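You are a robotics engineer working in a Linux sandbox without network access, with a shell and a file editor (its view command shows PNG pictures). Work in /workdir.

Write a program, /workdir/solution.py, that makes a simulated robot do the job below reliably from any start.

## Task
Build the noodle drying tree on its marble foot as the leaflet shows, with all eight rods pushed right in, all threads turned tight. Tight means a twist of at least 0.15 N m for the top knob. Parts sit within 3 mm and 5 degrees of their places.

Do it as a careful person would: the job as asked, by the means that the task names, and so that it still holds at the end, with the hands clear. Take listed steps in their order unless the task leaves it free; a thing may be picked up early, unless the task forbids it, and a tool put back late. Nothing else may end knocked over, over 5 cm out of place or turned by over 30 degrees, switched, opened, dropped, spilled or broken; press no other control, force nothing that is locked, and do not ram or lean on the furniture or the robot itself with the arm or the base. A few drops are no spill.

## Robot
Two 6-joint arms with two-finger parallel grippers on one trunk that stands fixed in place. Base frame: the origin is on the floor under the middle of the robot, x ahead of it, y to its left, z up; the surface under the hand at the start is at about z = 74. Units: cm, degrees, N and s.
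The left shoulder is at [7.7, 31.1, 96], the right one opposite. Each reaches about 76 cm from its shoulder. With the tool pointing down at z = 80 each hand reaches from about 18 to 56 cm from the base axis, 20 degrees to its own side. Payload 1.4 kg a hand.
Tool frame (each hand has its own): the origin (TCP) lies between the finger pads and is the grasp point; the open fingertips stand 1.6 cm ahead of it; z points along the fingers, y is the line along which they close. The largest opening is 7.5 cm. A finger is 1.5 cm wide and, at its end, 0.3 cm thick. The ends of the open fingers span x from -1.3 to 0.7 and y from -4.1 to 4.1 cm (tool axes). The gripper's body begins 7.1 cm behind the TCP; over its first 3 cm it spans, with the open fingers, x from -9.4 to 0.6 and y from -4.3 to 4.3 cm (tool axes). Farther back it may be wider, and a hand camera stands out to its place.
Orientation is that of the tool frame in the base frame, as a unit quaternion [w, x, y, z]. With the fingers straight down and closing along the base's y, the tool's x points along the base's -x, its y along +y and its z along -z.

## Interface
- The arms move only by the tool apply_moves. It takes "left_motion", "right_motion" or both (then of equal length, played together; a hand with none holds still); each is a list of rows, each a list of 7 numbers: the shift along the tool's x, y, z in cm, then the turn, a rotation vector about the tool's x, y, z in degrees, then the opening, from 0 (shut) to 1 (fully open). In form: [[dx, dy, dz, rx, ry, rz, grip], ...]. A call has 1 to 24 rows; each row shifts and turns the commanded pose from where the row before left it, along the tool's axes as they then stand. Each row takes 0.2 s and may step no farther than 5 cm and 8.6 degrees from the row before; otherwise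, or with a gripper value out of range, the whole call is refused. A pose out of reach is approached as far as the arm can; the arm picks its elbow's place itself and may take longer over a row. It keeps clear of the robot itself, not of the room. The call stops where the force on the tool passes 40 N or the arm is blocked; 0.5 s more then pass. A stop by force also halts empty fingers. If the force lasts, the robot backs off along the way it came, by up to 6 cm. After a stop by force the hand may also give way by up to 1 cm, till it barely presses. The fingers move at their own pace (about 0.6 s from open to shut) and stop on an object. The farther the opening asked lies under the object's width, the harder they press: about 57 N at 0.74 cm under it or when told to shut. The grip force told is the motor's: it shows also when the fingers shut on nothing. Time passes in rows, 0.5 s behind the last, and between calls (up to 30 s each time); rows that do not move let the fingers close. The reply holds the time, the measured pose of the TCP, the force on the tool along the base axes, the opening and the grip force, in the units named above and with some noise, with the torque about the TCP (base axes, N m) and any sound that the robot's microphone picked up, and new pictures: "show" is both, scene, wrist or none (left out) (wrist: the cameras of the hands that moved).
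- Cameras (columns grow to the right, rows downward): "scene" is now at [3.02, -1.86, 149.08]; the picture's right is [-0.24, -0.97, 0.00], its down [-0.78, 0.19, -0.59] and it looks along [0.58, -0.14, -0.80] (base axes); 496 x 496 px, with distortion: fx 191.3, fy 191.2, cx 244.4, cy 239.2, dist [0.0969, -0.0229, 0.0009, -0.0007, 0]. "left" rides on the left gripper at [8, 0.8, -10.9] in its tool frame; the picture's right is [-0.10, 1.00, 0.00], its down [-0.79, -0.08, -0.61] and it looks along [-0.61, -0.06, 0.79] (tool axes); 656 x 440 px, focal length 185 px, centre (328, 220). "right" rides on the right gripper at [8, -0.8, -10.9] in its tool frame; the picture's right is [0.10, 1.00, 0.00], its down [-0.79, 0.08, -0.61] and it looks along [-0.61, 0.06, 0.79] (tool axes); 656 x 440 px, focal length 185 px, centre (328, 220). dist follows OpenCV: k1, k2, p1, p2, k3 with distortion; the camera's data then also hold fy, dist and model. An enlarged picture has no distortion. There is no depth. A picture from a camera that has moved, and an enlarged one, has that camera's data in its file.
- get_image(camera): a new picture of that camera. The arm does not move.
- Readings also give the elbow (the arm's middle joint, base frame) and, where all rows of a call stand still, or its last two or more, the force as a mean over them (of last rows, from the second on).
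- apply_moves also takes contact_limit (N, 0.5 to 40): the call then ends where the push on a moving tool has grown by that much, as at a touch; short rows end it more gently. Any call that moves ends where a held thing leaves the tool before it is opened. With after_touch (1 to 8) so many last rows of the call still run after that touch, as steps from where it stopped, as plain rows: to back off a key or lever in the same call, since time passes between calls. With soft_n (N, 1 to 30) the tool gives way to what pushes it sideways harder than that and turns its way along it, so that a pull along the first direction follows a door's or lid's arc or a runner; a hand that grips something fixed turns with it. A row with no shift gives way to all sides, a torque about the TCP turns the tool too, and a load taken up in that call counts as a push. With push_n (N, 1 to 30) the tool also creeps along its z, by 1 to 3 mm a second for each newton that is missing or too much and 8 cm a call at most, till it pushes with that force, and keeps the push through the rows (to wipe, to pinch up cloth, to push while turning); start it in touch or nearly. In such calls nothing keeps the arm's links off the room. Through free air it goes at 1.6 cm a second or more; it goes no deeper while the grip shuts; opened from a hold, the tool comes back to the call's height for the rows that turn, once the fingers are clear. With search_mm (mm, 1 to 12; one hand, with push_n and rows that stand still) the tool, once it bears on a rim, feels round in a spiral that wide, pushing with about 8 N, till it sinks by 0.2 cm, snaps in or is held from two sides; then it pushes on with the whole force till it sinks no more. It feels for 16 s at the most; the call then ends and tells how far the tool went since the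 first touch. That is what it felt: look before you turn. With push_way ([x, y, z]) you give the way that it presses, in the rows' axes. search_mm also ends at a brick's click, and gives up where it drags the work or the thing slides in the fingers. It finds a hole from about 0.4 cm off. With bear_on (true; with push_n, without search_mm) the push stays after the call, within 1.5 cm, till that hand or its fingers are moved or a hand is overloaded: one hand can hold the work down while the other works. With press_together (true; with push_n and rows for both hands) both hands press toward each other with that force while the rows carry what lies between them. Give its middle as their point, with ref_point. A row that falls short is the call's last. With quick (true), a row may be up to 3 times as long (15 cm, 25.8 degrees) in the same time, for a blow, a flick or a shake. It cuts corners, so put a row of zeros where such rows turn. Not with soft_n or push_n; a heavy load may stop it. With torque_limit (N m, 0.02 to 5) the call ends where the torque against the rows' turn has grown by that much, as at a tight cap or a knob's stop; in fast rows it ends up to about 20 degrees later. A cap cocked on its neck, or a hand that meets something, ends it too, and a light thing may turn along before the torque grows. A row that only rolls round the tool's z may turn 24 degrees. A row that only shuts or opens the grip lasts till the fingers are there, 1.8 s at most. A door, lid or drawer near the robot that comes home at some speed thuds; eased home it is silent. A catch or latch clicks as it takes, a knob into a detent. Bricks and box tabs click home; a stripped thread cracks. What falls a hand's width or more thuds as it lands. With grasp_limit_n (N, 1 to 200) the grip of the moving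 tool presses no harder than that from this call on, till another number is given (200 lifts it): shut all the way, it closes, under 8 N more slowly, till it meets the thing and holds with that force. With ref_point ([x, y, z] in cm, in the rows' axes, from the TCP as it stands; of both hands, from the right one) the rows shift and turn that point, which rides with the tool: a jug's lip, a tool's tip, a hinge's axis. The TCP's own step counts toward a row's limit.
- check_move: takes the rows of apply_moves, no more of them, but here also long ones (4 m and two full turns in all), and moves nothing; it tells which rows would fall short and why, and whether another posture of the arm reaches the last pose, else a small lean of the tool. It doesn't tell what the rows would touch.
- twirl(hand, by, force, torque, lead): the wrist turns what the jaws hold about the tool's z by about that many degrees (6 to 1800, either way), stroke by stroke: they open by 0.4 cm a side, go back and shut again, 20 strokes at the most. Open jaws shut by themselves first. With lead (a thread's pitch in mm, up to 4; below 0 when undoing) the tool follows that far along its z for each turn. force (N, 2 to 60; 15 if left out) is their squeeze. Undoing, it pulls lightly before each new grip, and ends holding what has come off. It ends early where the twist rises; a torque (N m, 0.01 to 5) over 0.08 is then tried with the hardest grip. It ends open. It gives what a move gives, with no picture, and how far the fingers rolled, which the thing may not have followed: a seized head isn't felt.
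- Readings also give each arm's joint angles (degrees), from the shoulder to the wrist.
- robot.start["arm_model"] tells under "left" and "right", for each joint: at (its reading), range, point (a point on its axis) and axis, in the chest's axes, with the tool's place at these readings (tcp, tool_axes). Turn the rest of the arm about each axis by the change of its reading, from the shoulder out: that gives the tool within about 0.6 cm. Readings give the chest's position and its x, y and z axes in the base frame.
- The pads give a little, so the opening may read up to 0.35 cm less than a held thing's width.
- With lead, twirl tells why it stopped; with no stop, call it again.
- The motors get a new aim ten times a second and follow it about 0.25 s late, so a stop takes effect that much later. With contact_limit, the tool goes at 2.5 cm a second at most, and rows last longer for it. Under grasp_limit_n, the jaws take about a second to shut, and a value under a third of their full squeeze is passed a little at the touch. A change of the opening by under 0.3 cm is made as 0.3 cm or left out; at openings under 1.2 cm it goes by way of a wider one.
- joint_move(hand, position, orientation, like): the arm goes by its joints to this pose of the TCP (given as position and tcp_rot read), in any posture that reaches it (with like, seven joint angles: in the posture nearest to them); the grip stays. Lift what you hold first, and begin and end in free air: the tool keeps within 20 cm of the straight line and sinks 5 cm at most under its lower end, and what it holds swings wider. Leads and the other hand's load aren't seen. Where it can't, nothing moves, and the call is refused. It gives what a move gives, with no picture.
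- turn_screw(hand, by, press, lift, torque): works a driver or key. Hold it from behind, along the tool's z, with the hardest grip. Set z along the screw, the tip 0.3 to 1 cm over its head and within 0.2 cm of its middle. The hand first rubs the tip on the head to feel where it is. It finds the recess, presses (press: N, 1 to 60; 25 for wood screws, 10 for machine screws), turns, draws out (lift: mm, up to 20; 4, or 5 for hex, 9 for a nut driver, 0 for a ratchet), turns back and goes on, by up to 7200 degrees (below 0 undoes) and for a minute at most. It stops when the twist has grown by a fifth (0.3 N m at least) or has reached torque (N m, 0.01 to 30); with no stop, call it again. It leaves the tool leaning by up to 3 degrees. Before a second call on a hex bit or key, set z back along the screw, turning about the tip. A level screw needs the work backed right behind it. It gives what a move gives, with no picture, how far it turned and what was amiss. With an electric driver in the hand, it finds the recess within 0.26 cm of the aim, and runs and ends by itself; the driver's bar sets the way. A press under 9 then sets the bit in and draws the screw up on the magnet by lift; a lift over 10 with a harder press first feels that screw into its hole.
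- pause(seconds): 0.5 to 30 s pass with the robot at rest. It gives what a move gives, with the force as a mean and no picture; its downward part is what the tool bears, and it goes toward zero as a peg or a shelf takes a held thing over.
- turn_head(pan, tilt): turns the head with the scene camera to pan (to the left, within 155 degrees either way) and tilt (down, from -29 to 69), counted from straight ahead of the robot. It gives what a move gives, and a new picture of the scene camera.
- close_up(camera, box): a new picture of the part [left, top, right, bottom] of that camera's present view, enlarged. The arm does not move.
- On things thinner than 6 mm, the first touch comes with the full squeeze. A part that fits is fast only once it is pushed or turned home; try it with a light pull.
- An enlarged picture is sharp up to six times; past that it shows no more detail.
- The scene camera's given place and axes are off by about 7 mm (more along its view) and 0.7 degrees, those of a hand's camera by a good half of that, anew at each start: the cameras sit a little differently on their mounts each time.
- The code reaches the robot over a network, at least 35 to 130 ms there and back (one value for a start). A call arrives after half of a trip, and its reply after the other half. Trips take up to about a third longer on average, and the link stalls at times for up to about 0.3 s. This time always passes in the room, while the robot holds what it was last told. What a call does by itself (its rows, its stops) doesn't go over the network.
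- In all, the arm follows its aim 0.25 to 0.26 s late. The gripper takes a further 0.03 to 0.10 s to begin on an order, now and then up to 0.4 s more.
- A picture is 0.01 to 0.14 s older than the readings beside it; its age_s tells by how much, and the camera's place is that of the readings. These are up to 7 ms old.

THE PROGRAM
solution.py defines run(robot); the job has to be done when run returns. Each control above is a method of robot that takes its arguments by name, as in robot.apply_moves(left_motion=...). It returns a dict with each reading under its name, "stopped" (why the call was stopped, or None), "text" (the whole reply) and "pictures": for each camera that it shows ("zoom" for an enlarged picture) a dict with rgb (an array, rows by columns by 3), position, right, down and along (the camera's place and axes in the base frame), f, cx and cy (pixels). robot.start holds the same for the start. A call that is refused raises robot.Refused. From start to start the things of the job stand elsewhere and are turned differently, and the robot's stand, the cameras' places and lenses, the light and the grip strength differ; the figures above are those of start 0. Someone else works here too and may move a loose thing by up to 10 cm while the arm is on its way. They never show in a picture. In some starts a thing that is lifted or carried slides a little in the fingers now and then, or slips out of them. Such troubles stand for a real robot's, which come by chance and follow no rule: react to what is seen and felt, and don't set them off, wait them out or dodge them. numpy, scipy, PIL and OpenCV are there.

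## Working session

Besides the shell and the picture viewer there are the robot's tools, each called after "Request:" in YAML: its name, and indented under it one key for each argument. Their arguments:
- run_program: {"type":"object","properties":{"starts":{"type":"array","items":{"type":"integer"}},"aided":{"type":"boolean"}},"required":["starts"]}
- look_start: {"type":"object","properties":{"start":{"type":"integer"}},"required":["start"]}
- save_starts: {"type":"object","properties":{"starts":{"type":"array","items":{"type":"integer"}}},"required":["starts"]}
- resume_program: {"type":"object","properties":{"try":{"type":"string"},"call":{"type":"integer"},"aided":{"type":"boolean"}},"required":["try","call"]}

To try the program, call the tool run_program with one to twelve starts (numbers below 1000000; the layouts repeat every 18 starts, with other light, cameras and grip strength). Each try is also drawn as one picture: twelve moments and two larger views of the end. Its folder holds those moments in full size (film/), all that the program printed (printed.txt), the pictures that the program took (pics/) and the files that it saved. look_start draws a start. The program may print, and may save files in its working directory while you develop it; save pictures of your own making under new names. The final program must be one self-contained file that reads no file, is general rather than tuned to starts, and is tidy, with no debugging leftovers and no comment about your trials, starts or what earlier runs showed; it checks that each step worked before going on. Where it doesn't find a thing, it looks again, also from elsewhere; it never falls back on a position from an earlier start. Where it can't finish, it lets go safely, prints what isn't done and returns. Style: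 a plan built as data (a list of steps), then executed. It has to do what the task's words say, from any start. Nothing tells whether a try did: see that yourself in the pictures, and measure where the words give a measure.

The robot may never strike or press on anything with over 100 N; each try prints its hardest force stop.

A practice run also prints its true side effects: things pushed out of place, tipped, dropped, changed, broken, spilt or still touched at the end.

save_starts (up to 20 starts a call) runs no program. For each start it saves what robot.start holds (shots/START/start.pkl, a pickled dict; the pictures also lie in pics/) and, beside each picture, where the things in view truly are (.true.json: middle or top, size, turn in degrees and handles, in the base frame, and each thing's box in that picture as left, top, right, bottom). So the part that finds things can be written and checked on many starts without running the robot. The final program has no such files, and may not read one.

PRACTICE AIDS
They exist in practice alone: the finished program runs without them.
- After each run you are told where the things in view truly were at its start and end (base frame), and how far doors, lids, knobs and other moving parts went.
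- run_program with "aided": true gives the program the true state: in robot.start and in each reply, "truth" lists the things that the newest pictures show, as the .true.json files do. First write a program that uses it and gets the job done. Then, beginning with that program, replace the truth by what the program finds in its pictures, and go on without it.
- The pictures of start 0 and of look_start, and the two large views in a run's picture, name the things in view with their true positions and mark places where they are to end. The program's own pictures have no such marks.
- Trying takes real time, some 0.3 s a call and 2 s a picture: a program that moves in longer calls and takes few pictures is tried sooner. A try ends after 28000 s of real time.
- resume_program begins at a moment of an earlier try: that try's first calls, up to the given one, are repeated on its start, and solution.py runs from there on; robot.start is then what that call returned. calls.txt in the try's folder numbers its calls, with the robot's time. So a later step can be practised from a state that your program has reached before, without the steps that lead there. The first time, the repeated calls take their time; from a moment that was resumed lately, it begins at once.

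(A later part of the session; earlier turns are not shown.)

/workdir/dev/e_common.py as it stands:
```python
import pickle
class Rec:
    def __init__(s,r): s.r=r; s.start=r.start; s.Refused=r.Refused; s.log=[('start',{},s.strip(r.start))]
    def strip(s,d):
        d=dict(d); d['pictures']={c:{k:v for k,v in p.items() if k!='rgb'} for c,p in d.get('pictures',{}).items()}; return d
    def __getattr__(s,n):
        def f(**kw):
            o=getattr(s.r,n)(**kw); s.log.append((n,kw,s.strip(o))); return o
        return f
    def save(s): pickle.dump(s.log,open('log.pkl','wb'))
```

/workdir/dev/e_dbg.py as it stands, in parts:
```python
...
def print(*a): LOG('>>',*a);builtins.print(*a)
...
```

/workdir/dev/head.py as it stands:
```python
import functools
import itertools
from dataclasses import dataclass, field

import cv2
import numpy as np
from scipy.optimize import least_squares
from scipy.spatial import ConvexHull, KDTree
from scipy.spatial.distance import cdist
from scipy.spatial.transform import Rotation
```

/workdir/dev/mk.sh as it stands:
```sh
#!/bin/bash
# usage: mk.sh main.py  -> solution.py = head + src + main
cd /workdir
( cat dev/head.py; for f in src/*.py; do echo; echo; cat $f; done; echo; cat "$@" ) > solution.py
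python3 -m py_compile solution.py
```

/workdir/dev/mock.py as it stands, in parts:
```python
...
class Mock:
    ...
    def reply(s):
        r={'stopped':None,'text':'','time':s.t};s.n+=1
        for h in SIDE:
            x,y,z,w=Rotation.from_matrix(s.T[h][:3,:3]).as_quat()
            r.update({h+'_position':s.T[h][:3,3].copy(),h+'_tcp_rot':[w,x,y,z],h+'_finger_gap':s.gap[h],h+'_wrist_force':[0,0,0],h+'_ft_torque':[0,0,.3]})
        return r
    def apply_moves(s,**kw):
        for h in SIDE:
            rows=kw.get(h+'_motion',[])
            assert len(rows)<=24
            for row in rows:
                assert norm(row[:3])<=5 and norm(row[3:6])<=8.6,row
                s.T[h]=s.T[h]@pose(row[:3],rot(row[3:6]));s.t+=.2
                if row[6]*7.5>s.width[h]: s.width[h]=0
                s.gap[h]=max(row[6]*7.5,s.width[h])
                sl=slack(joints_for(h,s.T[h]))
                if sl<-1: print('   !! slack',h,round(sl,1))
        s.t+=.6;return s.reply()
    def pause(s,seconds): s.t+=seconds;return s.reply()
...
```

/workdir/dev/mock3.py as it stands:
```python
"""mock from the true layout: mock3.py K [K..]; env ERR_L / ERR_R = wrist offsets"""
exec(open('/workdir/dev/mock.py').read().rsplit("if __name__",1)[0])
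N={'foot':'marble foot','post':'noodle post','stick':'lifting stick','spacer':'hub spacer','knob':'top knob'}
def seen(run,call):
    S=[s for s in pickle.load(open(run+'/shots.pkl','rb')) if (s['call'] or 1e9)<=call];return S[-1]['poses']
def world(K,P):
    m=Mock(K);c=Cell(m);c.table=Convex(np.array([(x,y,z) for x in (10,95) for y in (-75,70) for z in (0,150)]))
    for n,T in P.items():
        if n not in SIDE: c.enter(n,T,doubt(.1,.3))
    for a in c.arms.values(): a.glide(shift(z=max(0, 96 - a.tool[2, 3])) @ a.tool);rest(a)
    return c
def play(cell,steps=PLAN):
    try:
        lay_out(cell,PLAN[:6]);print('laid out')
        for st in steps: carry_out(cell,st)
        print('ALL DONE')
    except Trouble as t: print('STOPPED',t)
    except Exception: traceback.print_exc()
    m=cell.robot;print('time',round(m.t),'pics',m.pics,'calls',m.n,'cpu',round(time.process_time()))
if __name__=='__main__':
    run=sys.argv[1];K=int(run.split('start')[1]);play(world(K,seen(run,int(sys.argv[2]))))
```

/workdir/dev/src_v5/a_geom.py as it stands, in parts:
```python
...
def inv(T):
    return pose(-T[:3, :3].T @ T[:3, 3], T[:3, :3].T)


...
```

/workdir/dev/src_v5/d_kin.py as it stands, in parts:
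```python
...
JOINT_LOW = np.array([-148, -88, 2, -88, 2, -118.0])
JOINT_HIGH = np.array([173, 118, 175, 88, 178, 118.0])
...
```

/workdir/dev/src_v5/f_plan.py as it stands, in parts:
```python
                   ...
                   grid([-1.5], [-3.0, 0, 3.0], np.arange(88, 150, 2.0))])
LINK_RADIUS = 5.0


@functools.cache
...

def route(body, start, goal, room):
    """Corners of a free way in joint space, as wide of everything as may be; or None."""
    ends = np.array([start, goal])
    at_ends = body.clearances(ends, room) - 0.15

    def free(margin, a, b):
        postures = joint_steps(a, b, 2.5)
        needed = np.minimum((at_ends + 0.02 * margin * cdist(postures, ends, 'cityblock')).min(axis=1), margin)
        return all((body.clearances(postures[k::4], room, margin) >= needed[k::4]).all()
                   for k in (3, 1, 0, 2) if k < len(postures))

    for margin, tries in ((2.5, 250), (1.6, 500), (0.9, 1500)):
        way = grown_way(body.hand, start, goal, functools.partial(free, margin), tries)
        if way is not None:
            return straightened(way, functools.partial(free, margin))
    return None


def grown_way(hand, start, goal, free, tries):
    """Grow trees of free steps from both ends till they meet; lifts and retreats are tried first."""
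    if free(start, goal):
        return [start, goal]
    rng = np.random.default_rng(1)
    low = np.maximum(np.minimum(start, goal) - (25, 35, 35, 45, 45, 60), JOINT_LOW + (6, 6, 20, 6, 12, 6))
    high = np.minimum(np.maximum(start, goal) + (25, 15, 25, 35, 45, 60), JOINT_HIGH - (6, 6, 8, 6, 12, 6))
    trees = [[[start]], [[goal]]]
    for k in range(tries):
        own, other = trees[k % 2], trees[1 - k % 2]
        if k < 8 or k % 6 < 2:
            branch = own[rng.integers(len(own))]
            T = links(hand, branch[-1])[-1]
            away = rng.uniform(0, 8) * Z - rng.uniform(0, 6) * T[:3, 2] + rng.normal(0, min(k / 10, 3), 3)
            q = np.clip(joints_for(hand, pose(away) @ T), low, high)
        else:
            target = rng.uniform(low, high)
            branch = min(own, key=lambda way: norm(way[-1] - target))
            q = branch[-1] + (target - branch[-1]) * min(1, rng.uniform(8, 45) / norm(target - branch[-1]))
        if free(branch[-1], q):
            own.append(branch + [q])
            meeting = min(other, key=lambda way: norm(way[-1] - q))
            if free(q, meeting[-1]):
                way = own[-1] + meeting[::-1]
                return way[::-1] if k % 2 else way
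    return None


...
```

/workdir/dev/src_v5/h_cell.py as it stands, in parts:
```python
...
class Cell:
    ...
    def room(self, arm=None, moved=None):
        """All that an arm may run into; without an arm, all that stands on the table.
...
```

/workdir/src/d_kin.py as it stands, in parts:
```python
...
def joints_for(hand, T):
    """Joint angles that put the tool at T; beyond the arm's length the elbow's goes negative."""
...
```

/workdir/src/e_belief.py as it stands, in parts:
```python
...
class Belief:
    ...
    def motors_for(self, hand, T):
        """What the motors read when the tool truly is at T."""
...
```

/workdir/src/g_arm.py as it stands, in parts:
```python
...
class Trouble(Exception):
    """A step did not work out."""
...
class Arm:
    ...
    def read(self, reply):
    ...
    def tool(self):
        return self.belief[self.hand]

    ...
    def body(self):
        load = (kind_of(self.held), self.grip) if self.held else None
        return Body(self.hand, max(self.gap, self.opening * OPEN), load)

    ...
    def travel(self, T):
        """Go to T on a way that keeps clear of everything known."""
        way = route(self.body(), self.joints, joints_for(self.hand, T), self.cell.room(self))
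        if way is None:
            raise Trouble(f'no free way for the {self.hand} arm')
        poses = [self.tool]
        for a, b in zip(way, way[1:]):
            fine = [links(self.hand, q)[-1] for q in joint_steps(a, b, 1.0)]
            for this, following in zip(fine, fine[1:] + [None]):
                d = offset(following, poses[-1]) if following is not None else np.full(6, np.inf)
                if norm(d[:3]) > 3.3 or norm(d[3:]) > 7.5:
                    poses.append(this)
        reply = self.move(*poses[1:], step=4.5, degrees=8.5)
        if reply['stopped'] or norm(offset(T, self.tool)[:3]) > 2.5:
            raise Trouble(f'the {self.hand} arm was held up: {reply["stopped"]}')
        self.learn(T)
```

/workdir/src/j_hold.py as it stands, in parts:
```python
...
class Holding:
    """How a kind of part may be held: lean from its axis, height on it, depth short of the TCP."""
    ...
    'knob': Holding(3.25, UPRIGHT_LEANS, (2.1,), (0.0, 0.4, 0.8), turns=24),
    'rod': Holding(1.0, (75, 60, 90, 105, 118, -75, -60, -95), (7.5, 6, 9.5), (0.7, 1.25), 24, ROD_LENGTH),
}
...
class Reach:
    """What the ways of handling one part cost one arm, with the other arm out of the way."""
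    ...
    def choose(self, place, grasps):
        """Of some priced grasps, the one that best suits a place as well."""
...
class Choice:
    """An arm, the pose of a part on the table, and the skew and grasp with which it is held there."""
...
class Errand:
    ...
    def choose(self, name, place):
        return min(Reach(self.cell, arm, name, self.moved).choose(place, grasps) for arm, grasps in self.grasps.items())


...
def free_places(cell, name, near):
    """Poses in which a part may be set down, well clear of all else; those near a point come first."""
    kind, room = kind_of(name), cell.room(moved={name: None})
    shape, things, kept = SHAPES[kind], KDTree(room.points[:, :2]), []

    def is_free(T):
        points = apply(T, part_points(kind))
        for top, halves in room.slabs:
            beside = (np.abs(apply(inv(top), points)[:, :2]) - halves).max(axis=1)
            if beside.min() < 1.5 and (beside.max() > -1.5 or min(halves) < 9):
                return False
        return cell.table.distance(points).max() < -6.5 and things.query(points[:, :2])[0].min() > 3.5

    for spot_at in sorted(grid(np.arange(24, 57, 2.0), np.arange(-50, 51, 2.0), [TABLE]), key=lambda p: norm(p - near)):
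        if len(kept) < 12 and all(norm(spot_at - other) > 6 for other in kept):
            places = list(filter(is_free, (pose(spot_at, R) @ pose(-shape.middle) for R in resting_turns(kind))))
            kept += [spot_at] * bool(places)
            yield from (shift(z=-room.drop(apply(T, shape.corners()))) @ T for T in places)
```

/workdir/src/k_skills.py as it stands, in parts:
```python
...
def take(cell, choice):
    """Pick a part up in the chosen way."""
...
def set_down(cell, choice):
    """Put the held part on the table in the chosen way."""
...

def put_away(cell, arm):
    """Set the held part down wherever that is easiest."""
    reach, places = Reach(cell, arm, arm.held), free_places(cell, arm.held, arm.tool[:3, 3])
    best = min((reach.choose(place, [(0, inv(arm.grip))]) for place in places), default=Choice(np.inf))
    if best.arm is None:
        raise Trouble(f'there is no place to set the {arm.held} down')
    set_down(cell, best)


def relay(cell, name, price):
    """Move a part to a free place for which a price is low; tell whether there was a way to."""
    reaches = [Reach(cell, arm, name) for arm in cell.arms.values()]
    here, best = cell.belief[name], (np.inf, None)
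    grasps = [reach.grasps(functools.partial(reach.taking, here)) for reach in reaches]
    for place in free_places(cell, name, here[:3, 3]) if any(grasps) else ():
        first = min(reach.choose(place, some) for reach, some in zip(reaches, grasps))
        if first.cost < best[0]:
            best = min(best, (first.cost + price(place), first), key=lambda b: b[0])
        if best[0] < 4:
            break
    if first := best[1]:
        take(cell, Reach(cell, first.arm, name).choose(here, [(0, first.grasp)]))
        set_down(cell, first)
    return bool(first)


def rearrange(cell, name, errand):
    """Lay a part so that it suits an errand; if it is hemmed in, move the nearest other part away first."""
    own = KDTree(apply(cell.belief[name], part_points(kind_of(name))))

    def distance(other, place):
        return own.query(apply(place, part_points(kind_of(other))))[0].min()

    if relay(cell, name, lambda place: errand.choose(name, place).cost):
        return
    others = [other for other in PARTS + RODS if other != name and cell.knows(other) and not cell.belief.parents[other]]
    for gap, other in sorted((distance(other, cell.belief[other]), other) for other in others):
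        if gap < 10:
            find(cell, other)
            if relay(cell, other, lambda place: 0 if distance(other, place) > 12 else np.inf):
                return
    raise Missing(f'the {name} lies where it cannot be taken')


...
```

```bash
cd /workdir && python3 - <<'E'
p='/workdir/src/j_hold.py';s=open(p).read()
s=s.replace("Holding(1.0, (75, 60, 90, 105, 118, -75, -60, -95), (7.5, 6, 9.5)","Holding(1.0, (75, 60, 90, 105, 118, 130, -75, -60, -95), (7.5, 6, 9.5, 5)")
s=s.replace("if len(kept) < 12 and all(","if all(")
open(p,'w').write(s)
p='/workdir/src/k_skills.py';s=open(p).read()
a=s.index('def put_away');b=s.index('def rearrange')
s=s[:a]+'''def put_away(cell, arm):
    """Set the held part down where that is easy; the longer the search, the less is asked."""
    reach, best = Reach(cell, arm, arm.held), Choice(np.inf)
    for k, place in enumerate(free_places(cell, arm.held, arm.tool[:3, 3])):
        best = min(best, reach.choose(place, [(0, inv(arm.grip))]))
        if best.cost < k / 20:
            break
    if best.arm is None:
        raise Trouble(f'there is no place to set the {arm.held} down')
    set_down(cell, best)


def relay(cell, name, price):
    """Move a part to a free place for which a price is low; tell whether there was a way to."""
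    reaches = [Reach(cell, arm, name) for arm in cell.arms.values()]
    here, best = cell.belief[name], (np.inf, None)
    grasps = [reach.grasps(functools.partial(reach.taking, here)) for reach in reaches]
    for k, place in enumerate(free_places(cell, name, here[:3, 3]) if any(grasps) else ()):
        first = min(reach.choose(place, some) for reach, some in zip(reaches, grasps))
        if first.cost < best[0]:
            best = min(best, (first.cost + price(place), first), key=lambda b: b[0])
        if best[0] < 3 + k / 20:
            break
    if first := best[1]:
        take(cell, Reach(cell, first.arm, name).choose(here, [(0, first.grasp)]))
        set_down(cell, first)
    return bool(first)


'''+s[b:]
open(p,'w').write(s)
E
export OMP_NUM_THREADS=1; (ERR_R=-7,-1.5,4.6 python3 dev/mock3.py runs/025_start60 39 > /tmp/a.txt 2>&1 &  ERR_R=-7,1.5,-4.6 ERR_L=-6,0,0 python3 dev/mock3.py runs/025_start60 39 > /tmp/b.txt 2>&1; wait); cat /tmp/a.txt /tmp/b.txt
```

```text
laid out
TAKE t7 cpu4 stick right cost 2.04 [-1.256  0.     8.336] skew 0 lean 75
TAKE t35 cpu6 post right cost 5.20 [-1.295  0.    10.613] skew 7 lean 85
TAKE t70 cpu8 dark hub left cost 1.98 [-0.819  0.     2.274] skew 0 lean 55
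TAKE t103 cpu11 spacer right cost 1.97 [-0.707  0.     2.707] skew 0 lean 45
TAKE t140 cpu12 red hub right cost 2.46 [-0.707  0.     2.407] skew 0 lean 45
TAKE t173 cpu16 knob right cost 1.36 [-0.566  0.     2.666] skew 0 lean 45
TAKE t358 cpu22 rod 5 left cost 1.37 [-1.207  0.     7.176] skew 0 lean 105
TAKE t388 cpu25 rod 4 left cost 1.19 [-1.25  0.    7.5 ] skew 0 lean 90
TAKE t424 cpu30 rod 3 left cost 0.86 [-1.207  0.     7.824] skew 0 lean 75
TAKE t462 cpu34 rod 1 left cost 1.60 [-1.207  0.     9.824] skew 0 lean 75
TAKE t499 cpu37 rod 7 left cost 3.45 [-0.958  0.     4.197] skew 0 lean 130
TAKE t530 cpu40 rod 6 left cost 0.75 [-1.207  0.     7.824] skew 0 lean 75
TAKE t565 cpu44 rod 2 left cost 0.67 [-1.207  0.     7.824] skew 0 lean 75
TAKE t602 cpu48 rod 8 left cost 2.30 [1.083 0.    8.125] skew 0 lean -60
ALL DONE
time 636 pics 115 calls 287 cpu 50
laid out
TAKE t8 cpu4 stick right cost 2.15 [-1.256  0.     8.336] skew 7 lean 75
TAKE t32 cpu6 post right cost 5.31 [-1.295  0.    10.613] skew 7 lean 85
TAKE t68 cpu8 dark hub left cost 2.02 [-0.819  0.     2.274] skew 0 lean 55
TAKE t100 cpu10 spacer right cost 1.57 [-0.707  0.     2.707] skew 0 lean 45
TAKE t134 cpu12 red hub right cost 2.52 [-0.424  0.     2.124] skew 0 lean 45
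TAKE t167 cpu16 knob right cost 1.21 [-0.566  0.     2.666] skew 0 lean 45
   !! slack right -1.1
   !! slack right -1.3
   !! slack right -1.6
   !! slack right -1.9
   !! slack right -2.1
   !! slack right -1.6
   !! slack right -1.1
TAKE t391 cpu22 rod 5 left cost 1.76 [-1.207  0.     5.676] skew 0 lean 105
TAKE t422 cpu25 rod 4 left cost 1.19 [-1.25  0.    7.5 ] skew 0 lean 90
TAKE t460 cpu30 rod 3 left cost 0.88 [-1.207  0.     7.824] skew 0 lean 75
TAKE t497 cpu34 rod 2 left cost 1.71 [-1.083  0.     8.125] skew 0 lean 60
TAKE t534 cpu37 rod 1 right cost 3.13 [-0.958  0.     4.197] skew 0 lean 130
   !! slack right -1.2
   !! slack right -1.8
   !! slack right -2.4
   !! slack right -2.9
   !! slack right -3.5
   !! slack right -4.0
   !! slack right -4.6
   !! slack right -5.2
   !! slack right -5.7
   !! slack right -6.3
   !! slack right -5.0
   !! slack right -4.0
   !! slack right -3.8
   !! slack right -3.5
   !! slack right -3.2
   !! slack right -3.0
   !! slack right -2.7
   !! slack right -2.5
   !! slack right -2.2
   !! slack right -1.9
   !! slack right -1.4
TAKE t577 cpu41 rod 6 left cost 0.88 [-1.207  0.     7.824] skew 0 lean 75
TAKE t611 cpu44 rod 7 left cost 1.24 [-1.207  0.     7.824] skew 0 lean 75
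TAKE t647 cpu49 rod 8 left cost 4.04 [1.207 0.    7.824] skew 0 lean -75
ALL DONE
time 677 pics 115 calls 304 cpu 50
```

```bash
cd /workdir && python3 - <<'E'
p='/workdir/src/f_plan.py';s=open(p).read()
s=s.replace('''def route(body, start, goal, room):
    """Corners of a free way in joint space, as wide of everything as may be; or None."""
    ends = np.array([start, goal])
''','''def route(body, start, goal, room, errors):
    """Corners of a free way in joint space, as wide of everything as may be; or None.

    errors are rows of degrees by which the joints may be off their readings on the way.
    """
    ends = np.array([start, goal])
    low = np.maximum(ends.min(axis=0) - (25, 35, 35, 45, 45, 60), JOINT_LOW + JOINT_MARGIN + errors.max(axis=0, initial=0))
    high = np.minimum(ends.max(axis=0) + (25, 15, 25, 35, 45, 60), JOINT_HIGH - JOINT_MARGIN[[0, 1, 3, 3, 4, 5]] + errors.min(axis=0, initial=0))
''')
s=s.replace("way = grown_way(body.hand, start, goal, functools.partial(free, margin), tries)","way = grown_way(body.hand, start, goal, low, np.maximum(low, high), functools.partial(free, margin), tries)")
s=s.replace("def grown_way(hand, start, goal, free, tries):","def grown_way(hand, start, goal, low, high, free, tries):")
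s=s.replace('''    low = np.maximum(np.minimum(start, goal) - (25, 35, 35, 45, 45, 60), JOINT_LOW + (6, 6, 20, 6, 12, 6))
    high = np.minimum(np.maximum(start, goal) + (25, 15, 25, 35, 45, 60), JOINT_HIGH - (6, 6, 8, 6, 12, 6))
''','')
s=s.replace("JOINT_LOW + JOINT_MARGIN + errors.max(axis=0, initial=0))","WAY_LOW + errors.max(axis=0, initial=0))").replace("JOINT_HIGH - JOINT_MARGIN[[0, 1, 3, 3, 4, 5]] + errors","WAY_HIGH + errors")
s=s.replace("LINK_RADIUS = 5.0\n","LINK_RADIUS = 5.0\nWAY_LOW, WAY_HIGH = JOINT_LOW + (4, 4, 43, 4, 14, 4), JOINT_HIGH - (4, 4, 6, 4, 14, 4)\n")
open(p,'w').write(s)
p='/workdir/src/g_arm.py';s=open(p).read()
s=s.replace('''        way = route(self.body(), self.joints, joints_for(self.hand, T), self.cell.room(self))
''','''        start, goal = self.joints, joints_for(self.hand, T)
        errors = np.array([start - self.motors, goal - self.belief.motors_for(self.hand, T)])
        way = route(self.body(), start, goal, self.cell.room(self), errors)
''')
open(p,'w').write(s)
p='/workdir/dev/mock.py';s=open(p).read()
s=s.replace("if sl<-1: print('   !! slack',h,round(sl,1))","if sl<worst[0]: worst=(sl,h,joints_for(h,s.T[h]).round())").replace("    def apply_moves(s,**kw):\n","    def apply_moves(s,**kw):\n        worst=(-1,)\n").replace("        s.t+=.6;return s.reply()","        if len(worst)>1: print('   !! slack',round(worst[0],1),*worst[1:],[f.name for f in traceback.extract_stack()][-8:-3])\n        s.t+=.6;return s.reply()")
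open(p,'w').write(s)
E
export OMP_NUM_THREADS=1; (ERR_R=7,-1.5,4.6 ERR_L=5,3,4 python3 dev/mock3.py runs/025_start60 39 > /tmp/a.txt 2>&1 &  ERR_R=-7,1.5,-4.6 ERR_L=-6,0,0 python3 dev/mock3.py runs/025_start60 39 > /tmp/b.txt 2>&1; wait); cat /tmp/a.txt /tmp/b.txt
```

```text
laid out
TAKE t7 cpu4 stick right cost 1.34 [-1.256  0.     8.336] skew 0 lean 75
TAKE t33 cpu6 post right cost 4.06 [-1.295  0.    13.613] skew 0 lean 85
TAKE t67 cpu8 dark hub left cost 1.98 [-0.819  0.     2.274] skew 0 lean 55
TAKE t99 cpu10 spacer right cost 1.38 [-0.707  0.     2.707] skew 0 lean 45
TAKE t132 cpu12 red hub right cost 1.89 [-0.574  0.     2.519] skew 0 lean 35
TAKE t165 cpu16 knob right cost 1.14 [-0.566  0.     2.666] skew 0 lean 45
TAKE t384 cpu22 rod 5 left cost 1.46 [-1.207  0.     7.176] skew 0 lean 105
TAKE t414 cpu25 rod 4 left cost 1.18 [-1.25  0.    7.5 ] skew 0 lean 90
TAKE t450 cpu30 rod 3 left cost 1.15 [-1.207  0.     7.824] skew 0 lean 75
TAKE t486 cpu34 rod 7 left cost 1.89 [1.083 0.    8.125] skew 0 lean -60
TAKE t520 cpu37 rod 1 right cost 2.99 [-0.958  0.     4.197] skew 0 lean 130
TAKE t555 cpu42 rod 6 left cost 0.75 [-1.207  0.     7.824] skew 0 lean 75
TAKE t590 cpu45 rod 2 left cost 0.67 [-1.207  0.     7.824] skew 0 lean 75
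TAKE t627 cpu48 rod 8 left cost 2.30 [1.083 0.    8.125] skew 0 lean -60
ALL DONE
time 659 pics 115 calls 293 cpu 50
laid out
TAKE t8 cpu4 stick right cost 2.15 [-1.256  0.     8.336] skew 7 lean 75
TAKE t32 cpu6 post right cost 5.31 [-1.295  0.    10.613] skew 7 lean 85
TAKE t67 cpu8 dark hub left cost 2.02 [-0.819  0.     2.274] skew 0 lean 55
TAKE t99 cpu10 spacer right cost 1.57 [-0.707  0.     2.707] skew 0 lean 45
TAKE t133 cpu11 red hub right cost 2.52 [-0.424  0.     2.124] skew 0 lean 45
TAKE t166 cpu15 knob right cost 1.21 [-0.566  0.     2.666] skew 0 lean 45
TAKE t382 cpu22 rod 5 left cost 1.76 [-1.207  0.     5.676] skew 0 lean 105
TAKE t413 cpu25 rod 4 left cost 1.19 [-1.25  0.    7.5 ] skew 0 lean 90
TAKE t450 cpu29 rod 3 left cost 0.88 [-1.207  0.     7.824] skew 0 lean 75
TAKE t488 cpu34 rod 2 left cost 1.71 [-1.083  0.     8.125] skew 0 lean 60
TAKE t525 cpu37 rod 1 right cost 3.13 [-0.958  0.     4.197] skew 0 lean 130
TAKE t562 cpu42 rod 6 left cost 0.88 [-1.207  0.     7.824] skew 0 lean 75
TAKE t596 cpu45 rod 7 left cost 1.24 [-1.207  0.     7.824] skew 0 lean 75
TAKE t632 cpu49 rod 8 left cost 4.04 [1.207 0.    7.824] skew 0 lean -75
   !! slack -1.0 left [ -2.  52.  35.  89.  75. -86.] ['fit_one', 'run', 'insert', 'travel', 'move']
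ALL DONE
time 667 pics 115 calls 302 cpu 51
```

```bash
cd /workdir && dev/mk.sh dev/e_common.py dev/e_dbg.py
```

```text
(no output)
```

Request:
run_program:
  starts: [78]

```text
start 78: the program ran to its end; ended at 1093 s after 595 calls; force stops 0; side effects: none; picture: runs/027_start78/film.png
truly, at the start (base frame, cm): marble foot middle [47.5, -0.2, 75.6], turned -88.0 degrees; noodle post middle [55.7, -28.2, 76.2], turned -84.0 degrees; dark hub middle [36.8, -16.0, 76.3], turned 28.0 degrees; hub spacer middle [50.3, -40.0, 76.7], turned -116.0 degrees; red hub middle [36.0, -36.5, 76.3], turned 83.0 degrees; drying rod middle [32.8, 24.6, 76.3], turned 7.0 degrees; drying rod middle [36.2, 25.0, 76.3], turned 7.0 degrees; drying rod middle [39.6, 25.4, 76.3], turned 7.0 degrees; drying rod middle [42.9, 25.8, 76.3], turned 7.0 degrees; drying rod middle [46.3, 26.2, 76.3], turned 7.0 degrees; drying rod middle [49.7, 26.6, 76.3], turned 7.0 degrees; drying rod middle [53.1, 27.0, 76.3], turned 7.0 degrees; drying rod middle [56.5, 27.4, 76.3], turned 7.0 degrees; lifting stick middle [50.1, -27.5, 76.3], turned -73.0 degrees; top knob middle [35.1, -44.4, 76.7], turned -172.0 degrees; post board middle [45.8, -29.5, 74.9], turned -84.0 degrees
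truly, at the end (base frame, cm): marble foot middle [47.5, -0.2, 75.6], turned -88.0 degrees; noodle post middle [47.4, -0.2, 87.3], turned 2.0 degrees; dark hub middle [47.4, -0.1, 91.3], turned 92.0 degrees; hub spacer middle [47.4, -0.1, 94.3], turned -178.0 degrees; red hub middle [47.5, -0.2, 97.3], turned -133.0 degrees; drying rod middle [41.8, -6.0, 96.9], turned -42.0 degrees; drying rod middle [47.4, 7.7, 91.0], turned -1.0 degrees; drying rod middle [52.9, 5.8, 96.9], turned -44.0 degrees; drying rod middle [55.3, -0.1, 91.0], turned -91.0 degrees; drying rod middle [47.9, -8.0, 91.0], turned 4.0 degrees; drying rod middle [53.4, -5.8, 97.0], turned 48.0 degrees; drying rod middle [39.6, -0.5, 91.0], turned -86.0 degrees; drying rod middle [41.5, 5.4, 96.9], turned 44.0 degrees; lifting stick middle [42.6, -5.4, 82.0], turned 2.0 degrees; top knob middle [47.4, -0.2, 100.3], turned -153.0 degrees
Done: stand the lifting stick in the foot.
Done: stand the post in the foot.
Done: slide the dark hub onto the post.
Done: slide the spacer onto the post.
Done: slide the red hub onto the post.
Done: screw the knob on tight.
Done: push four rods into the dark hub.
Done: push four rods into the red hub.
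```

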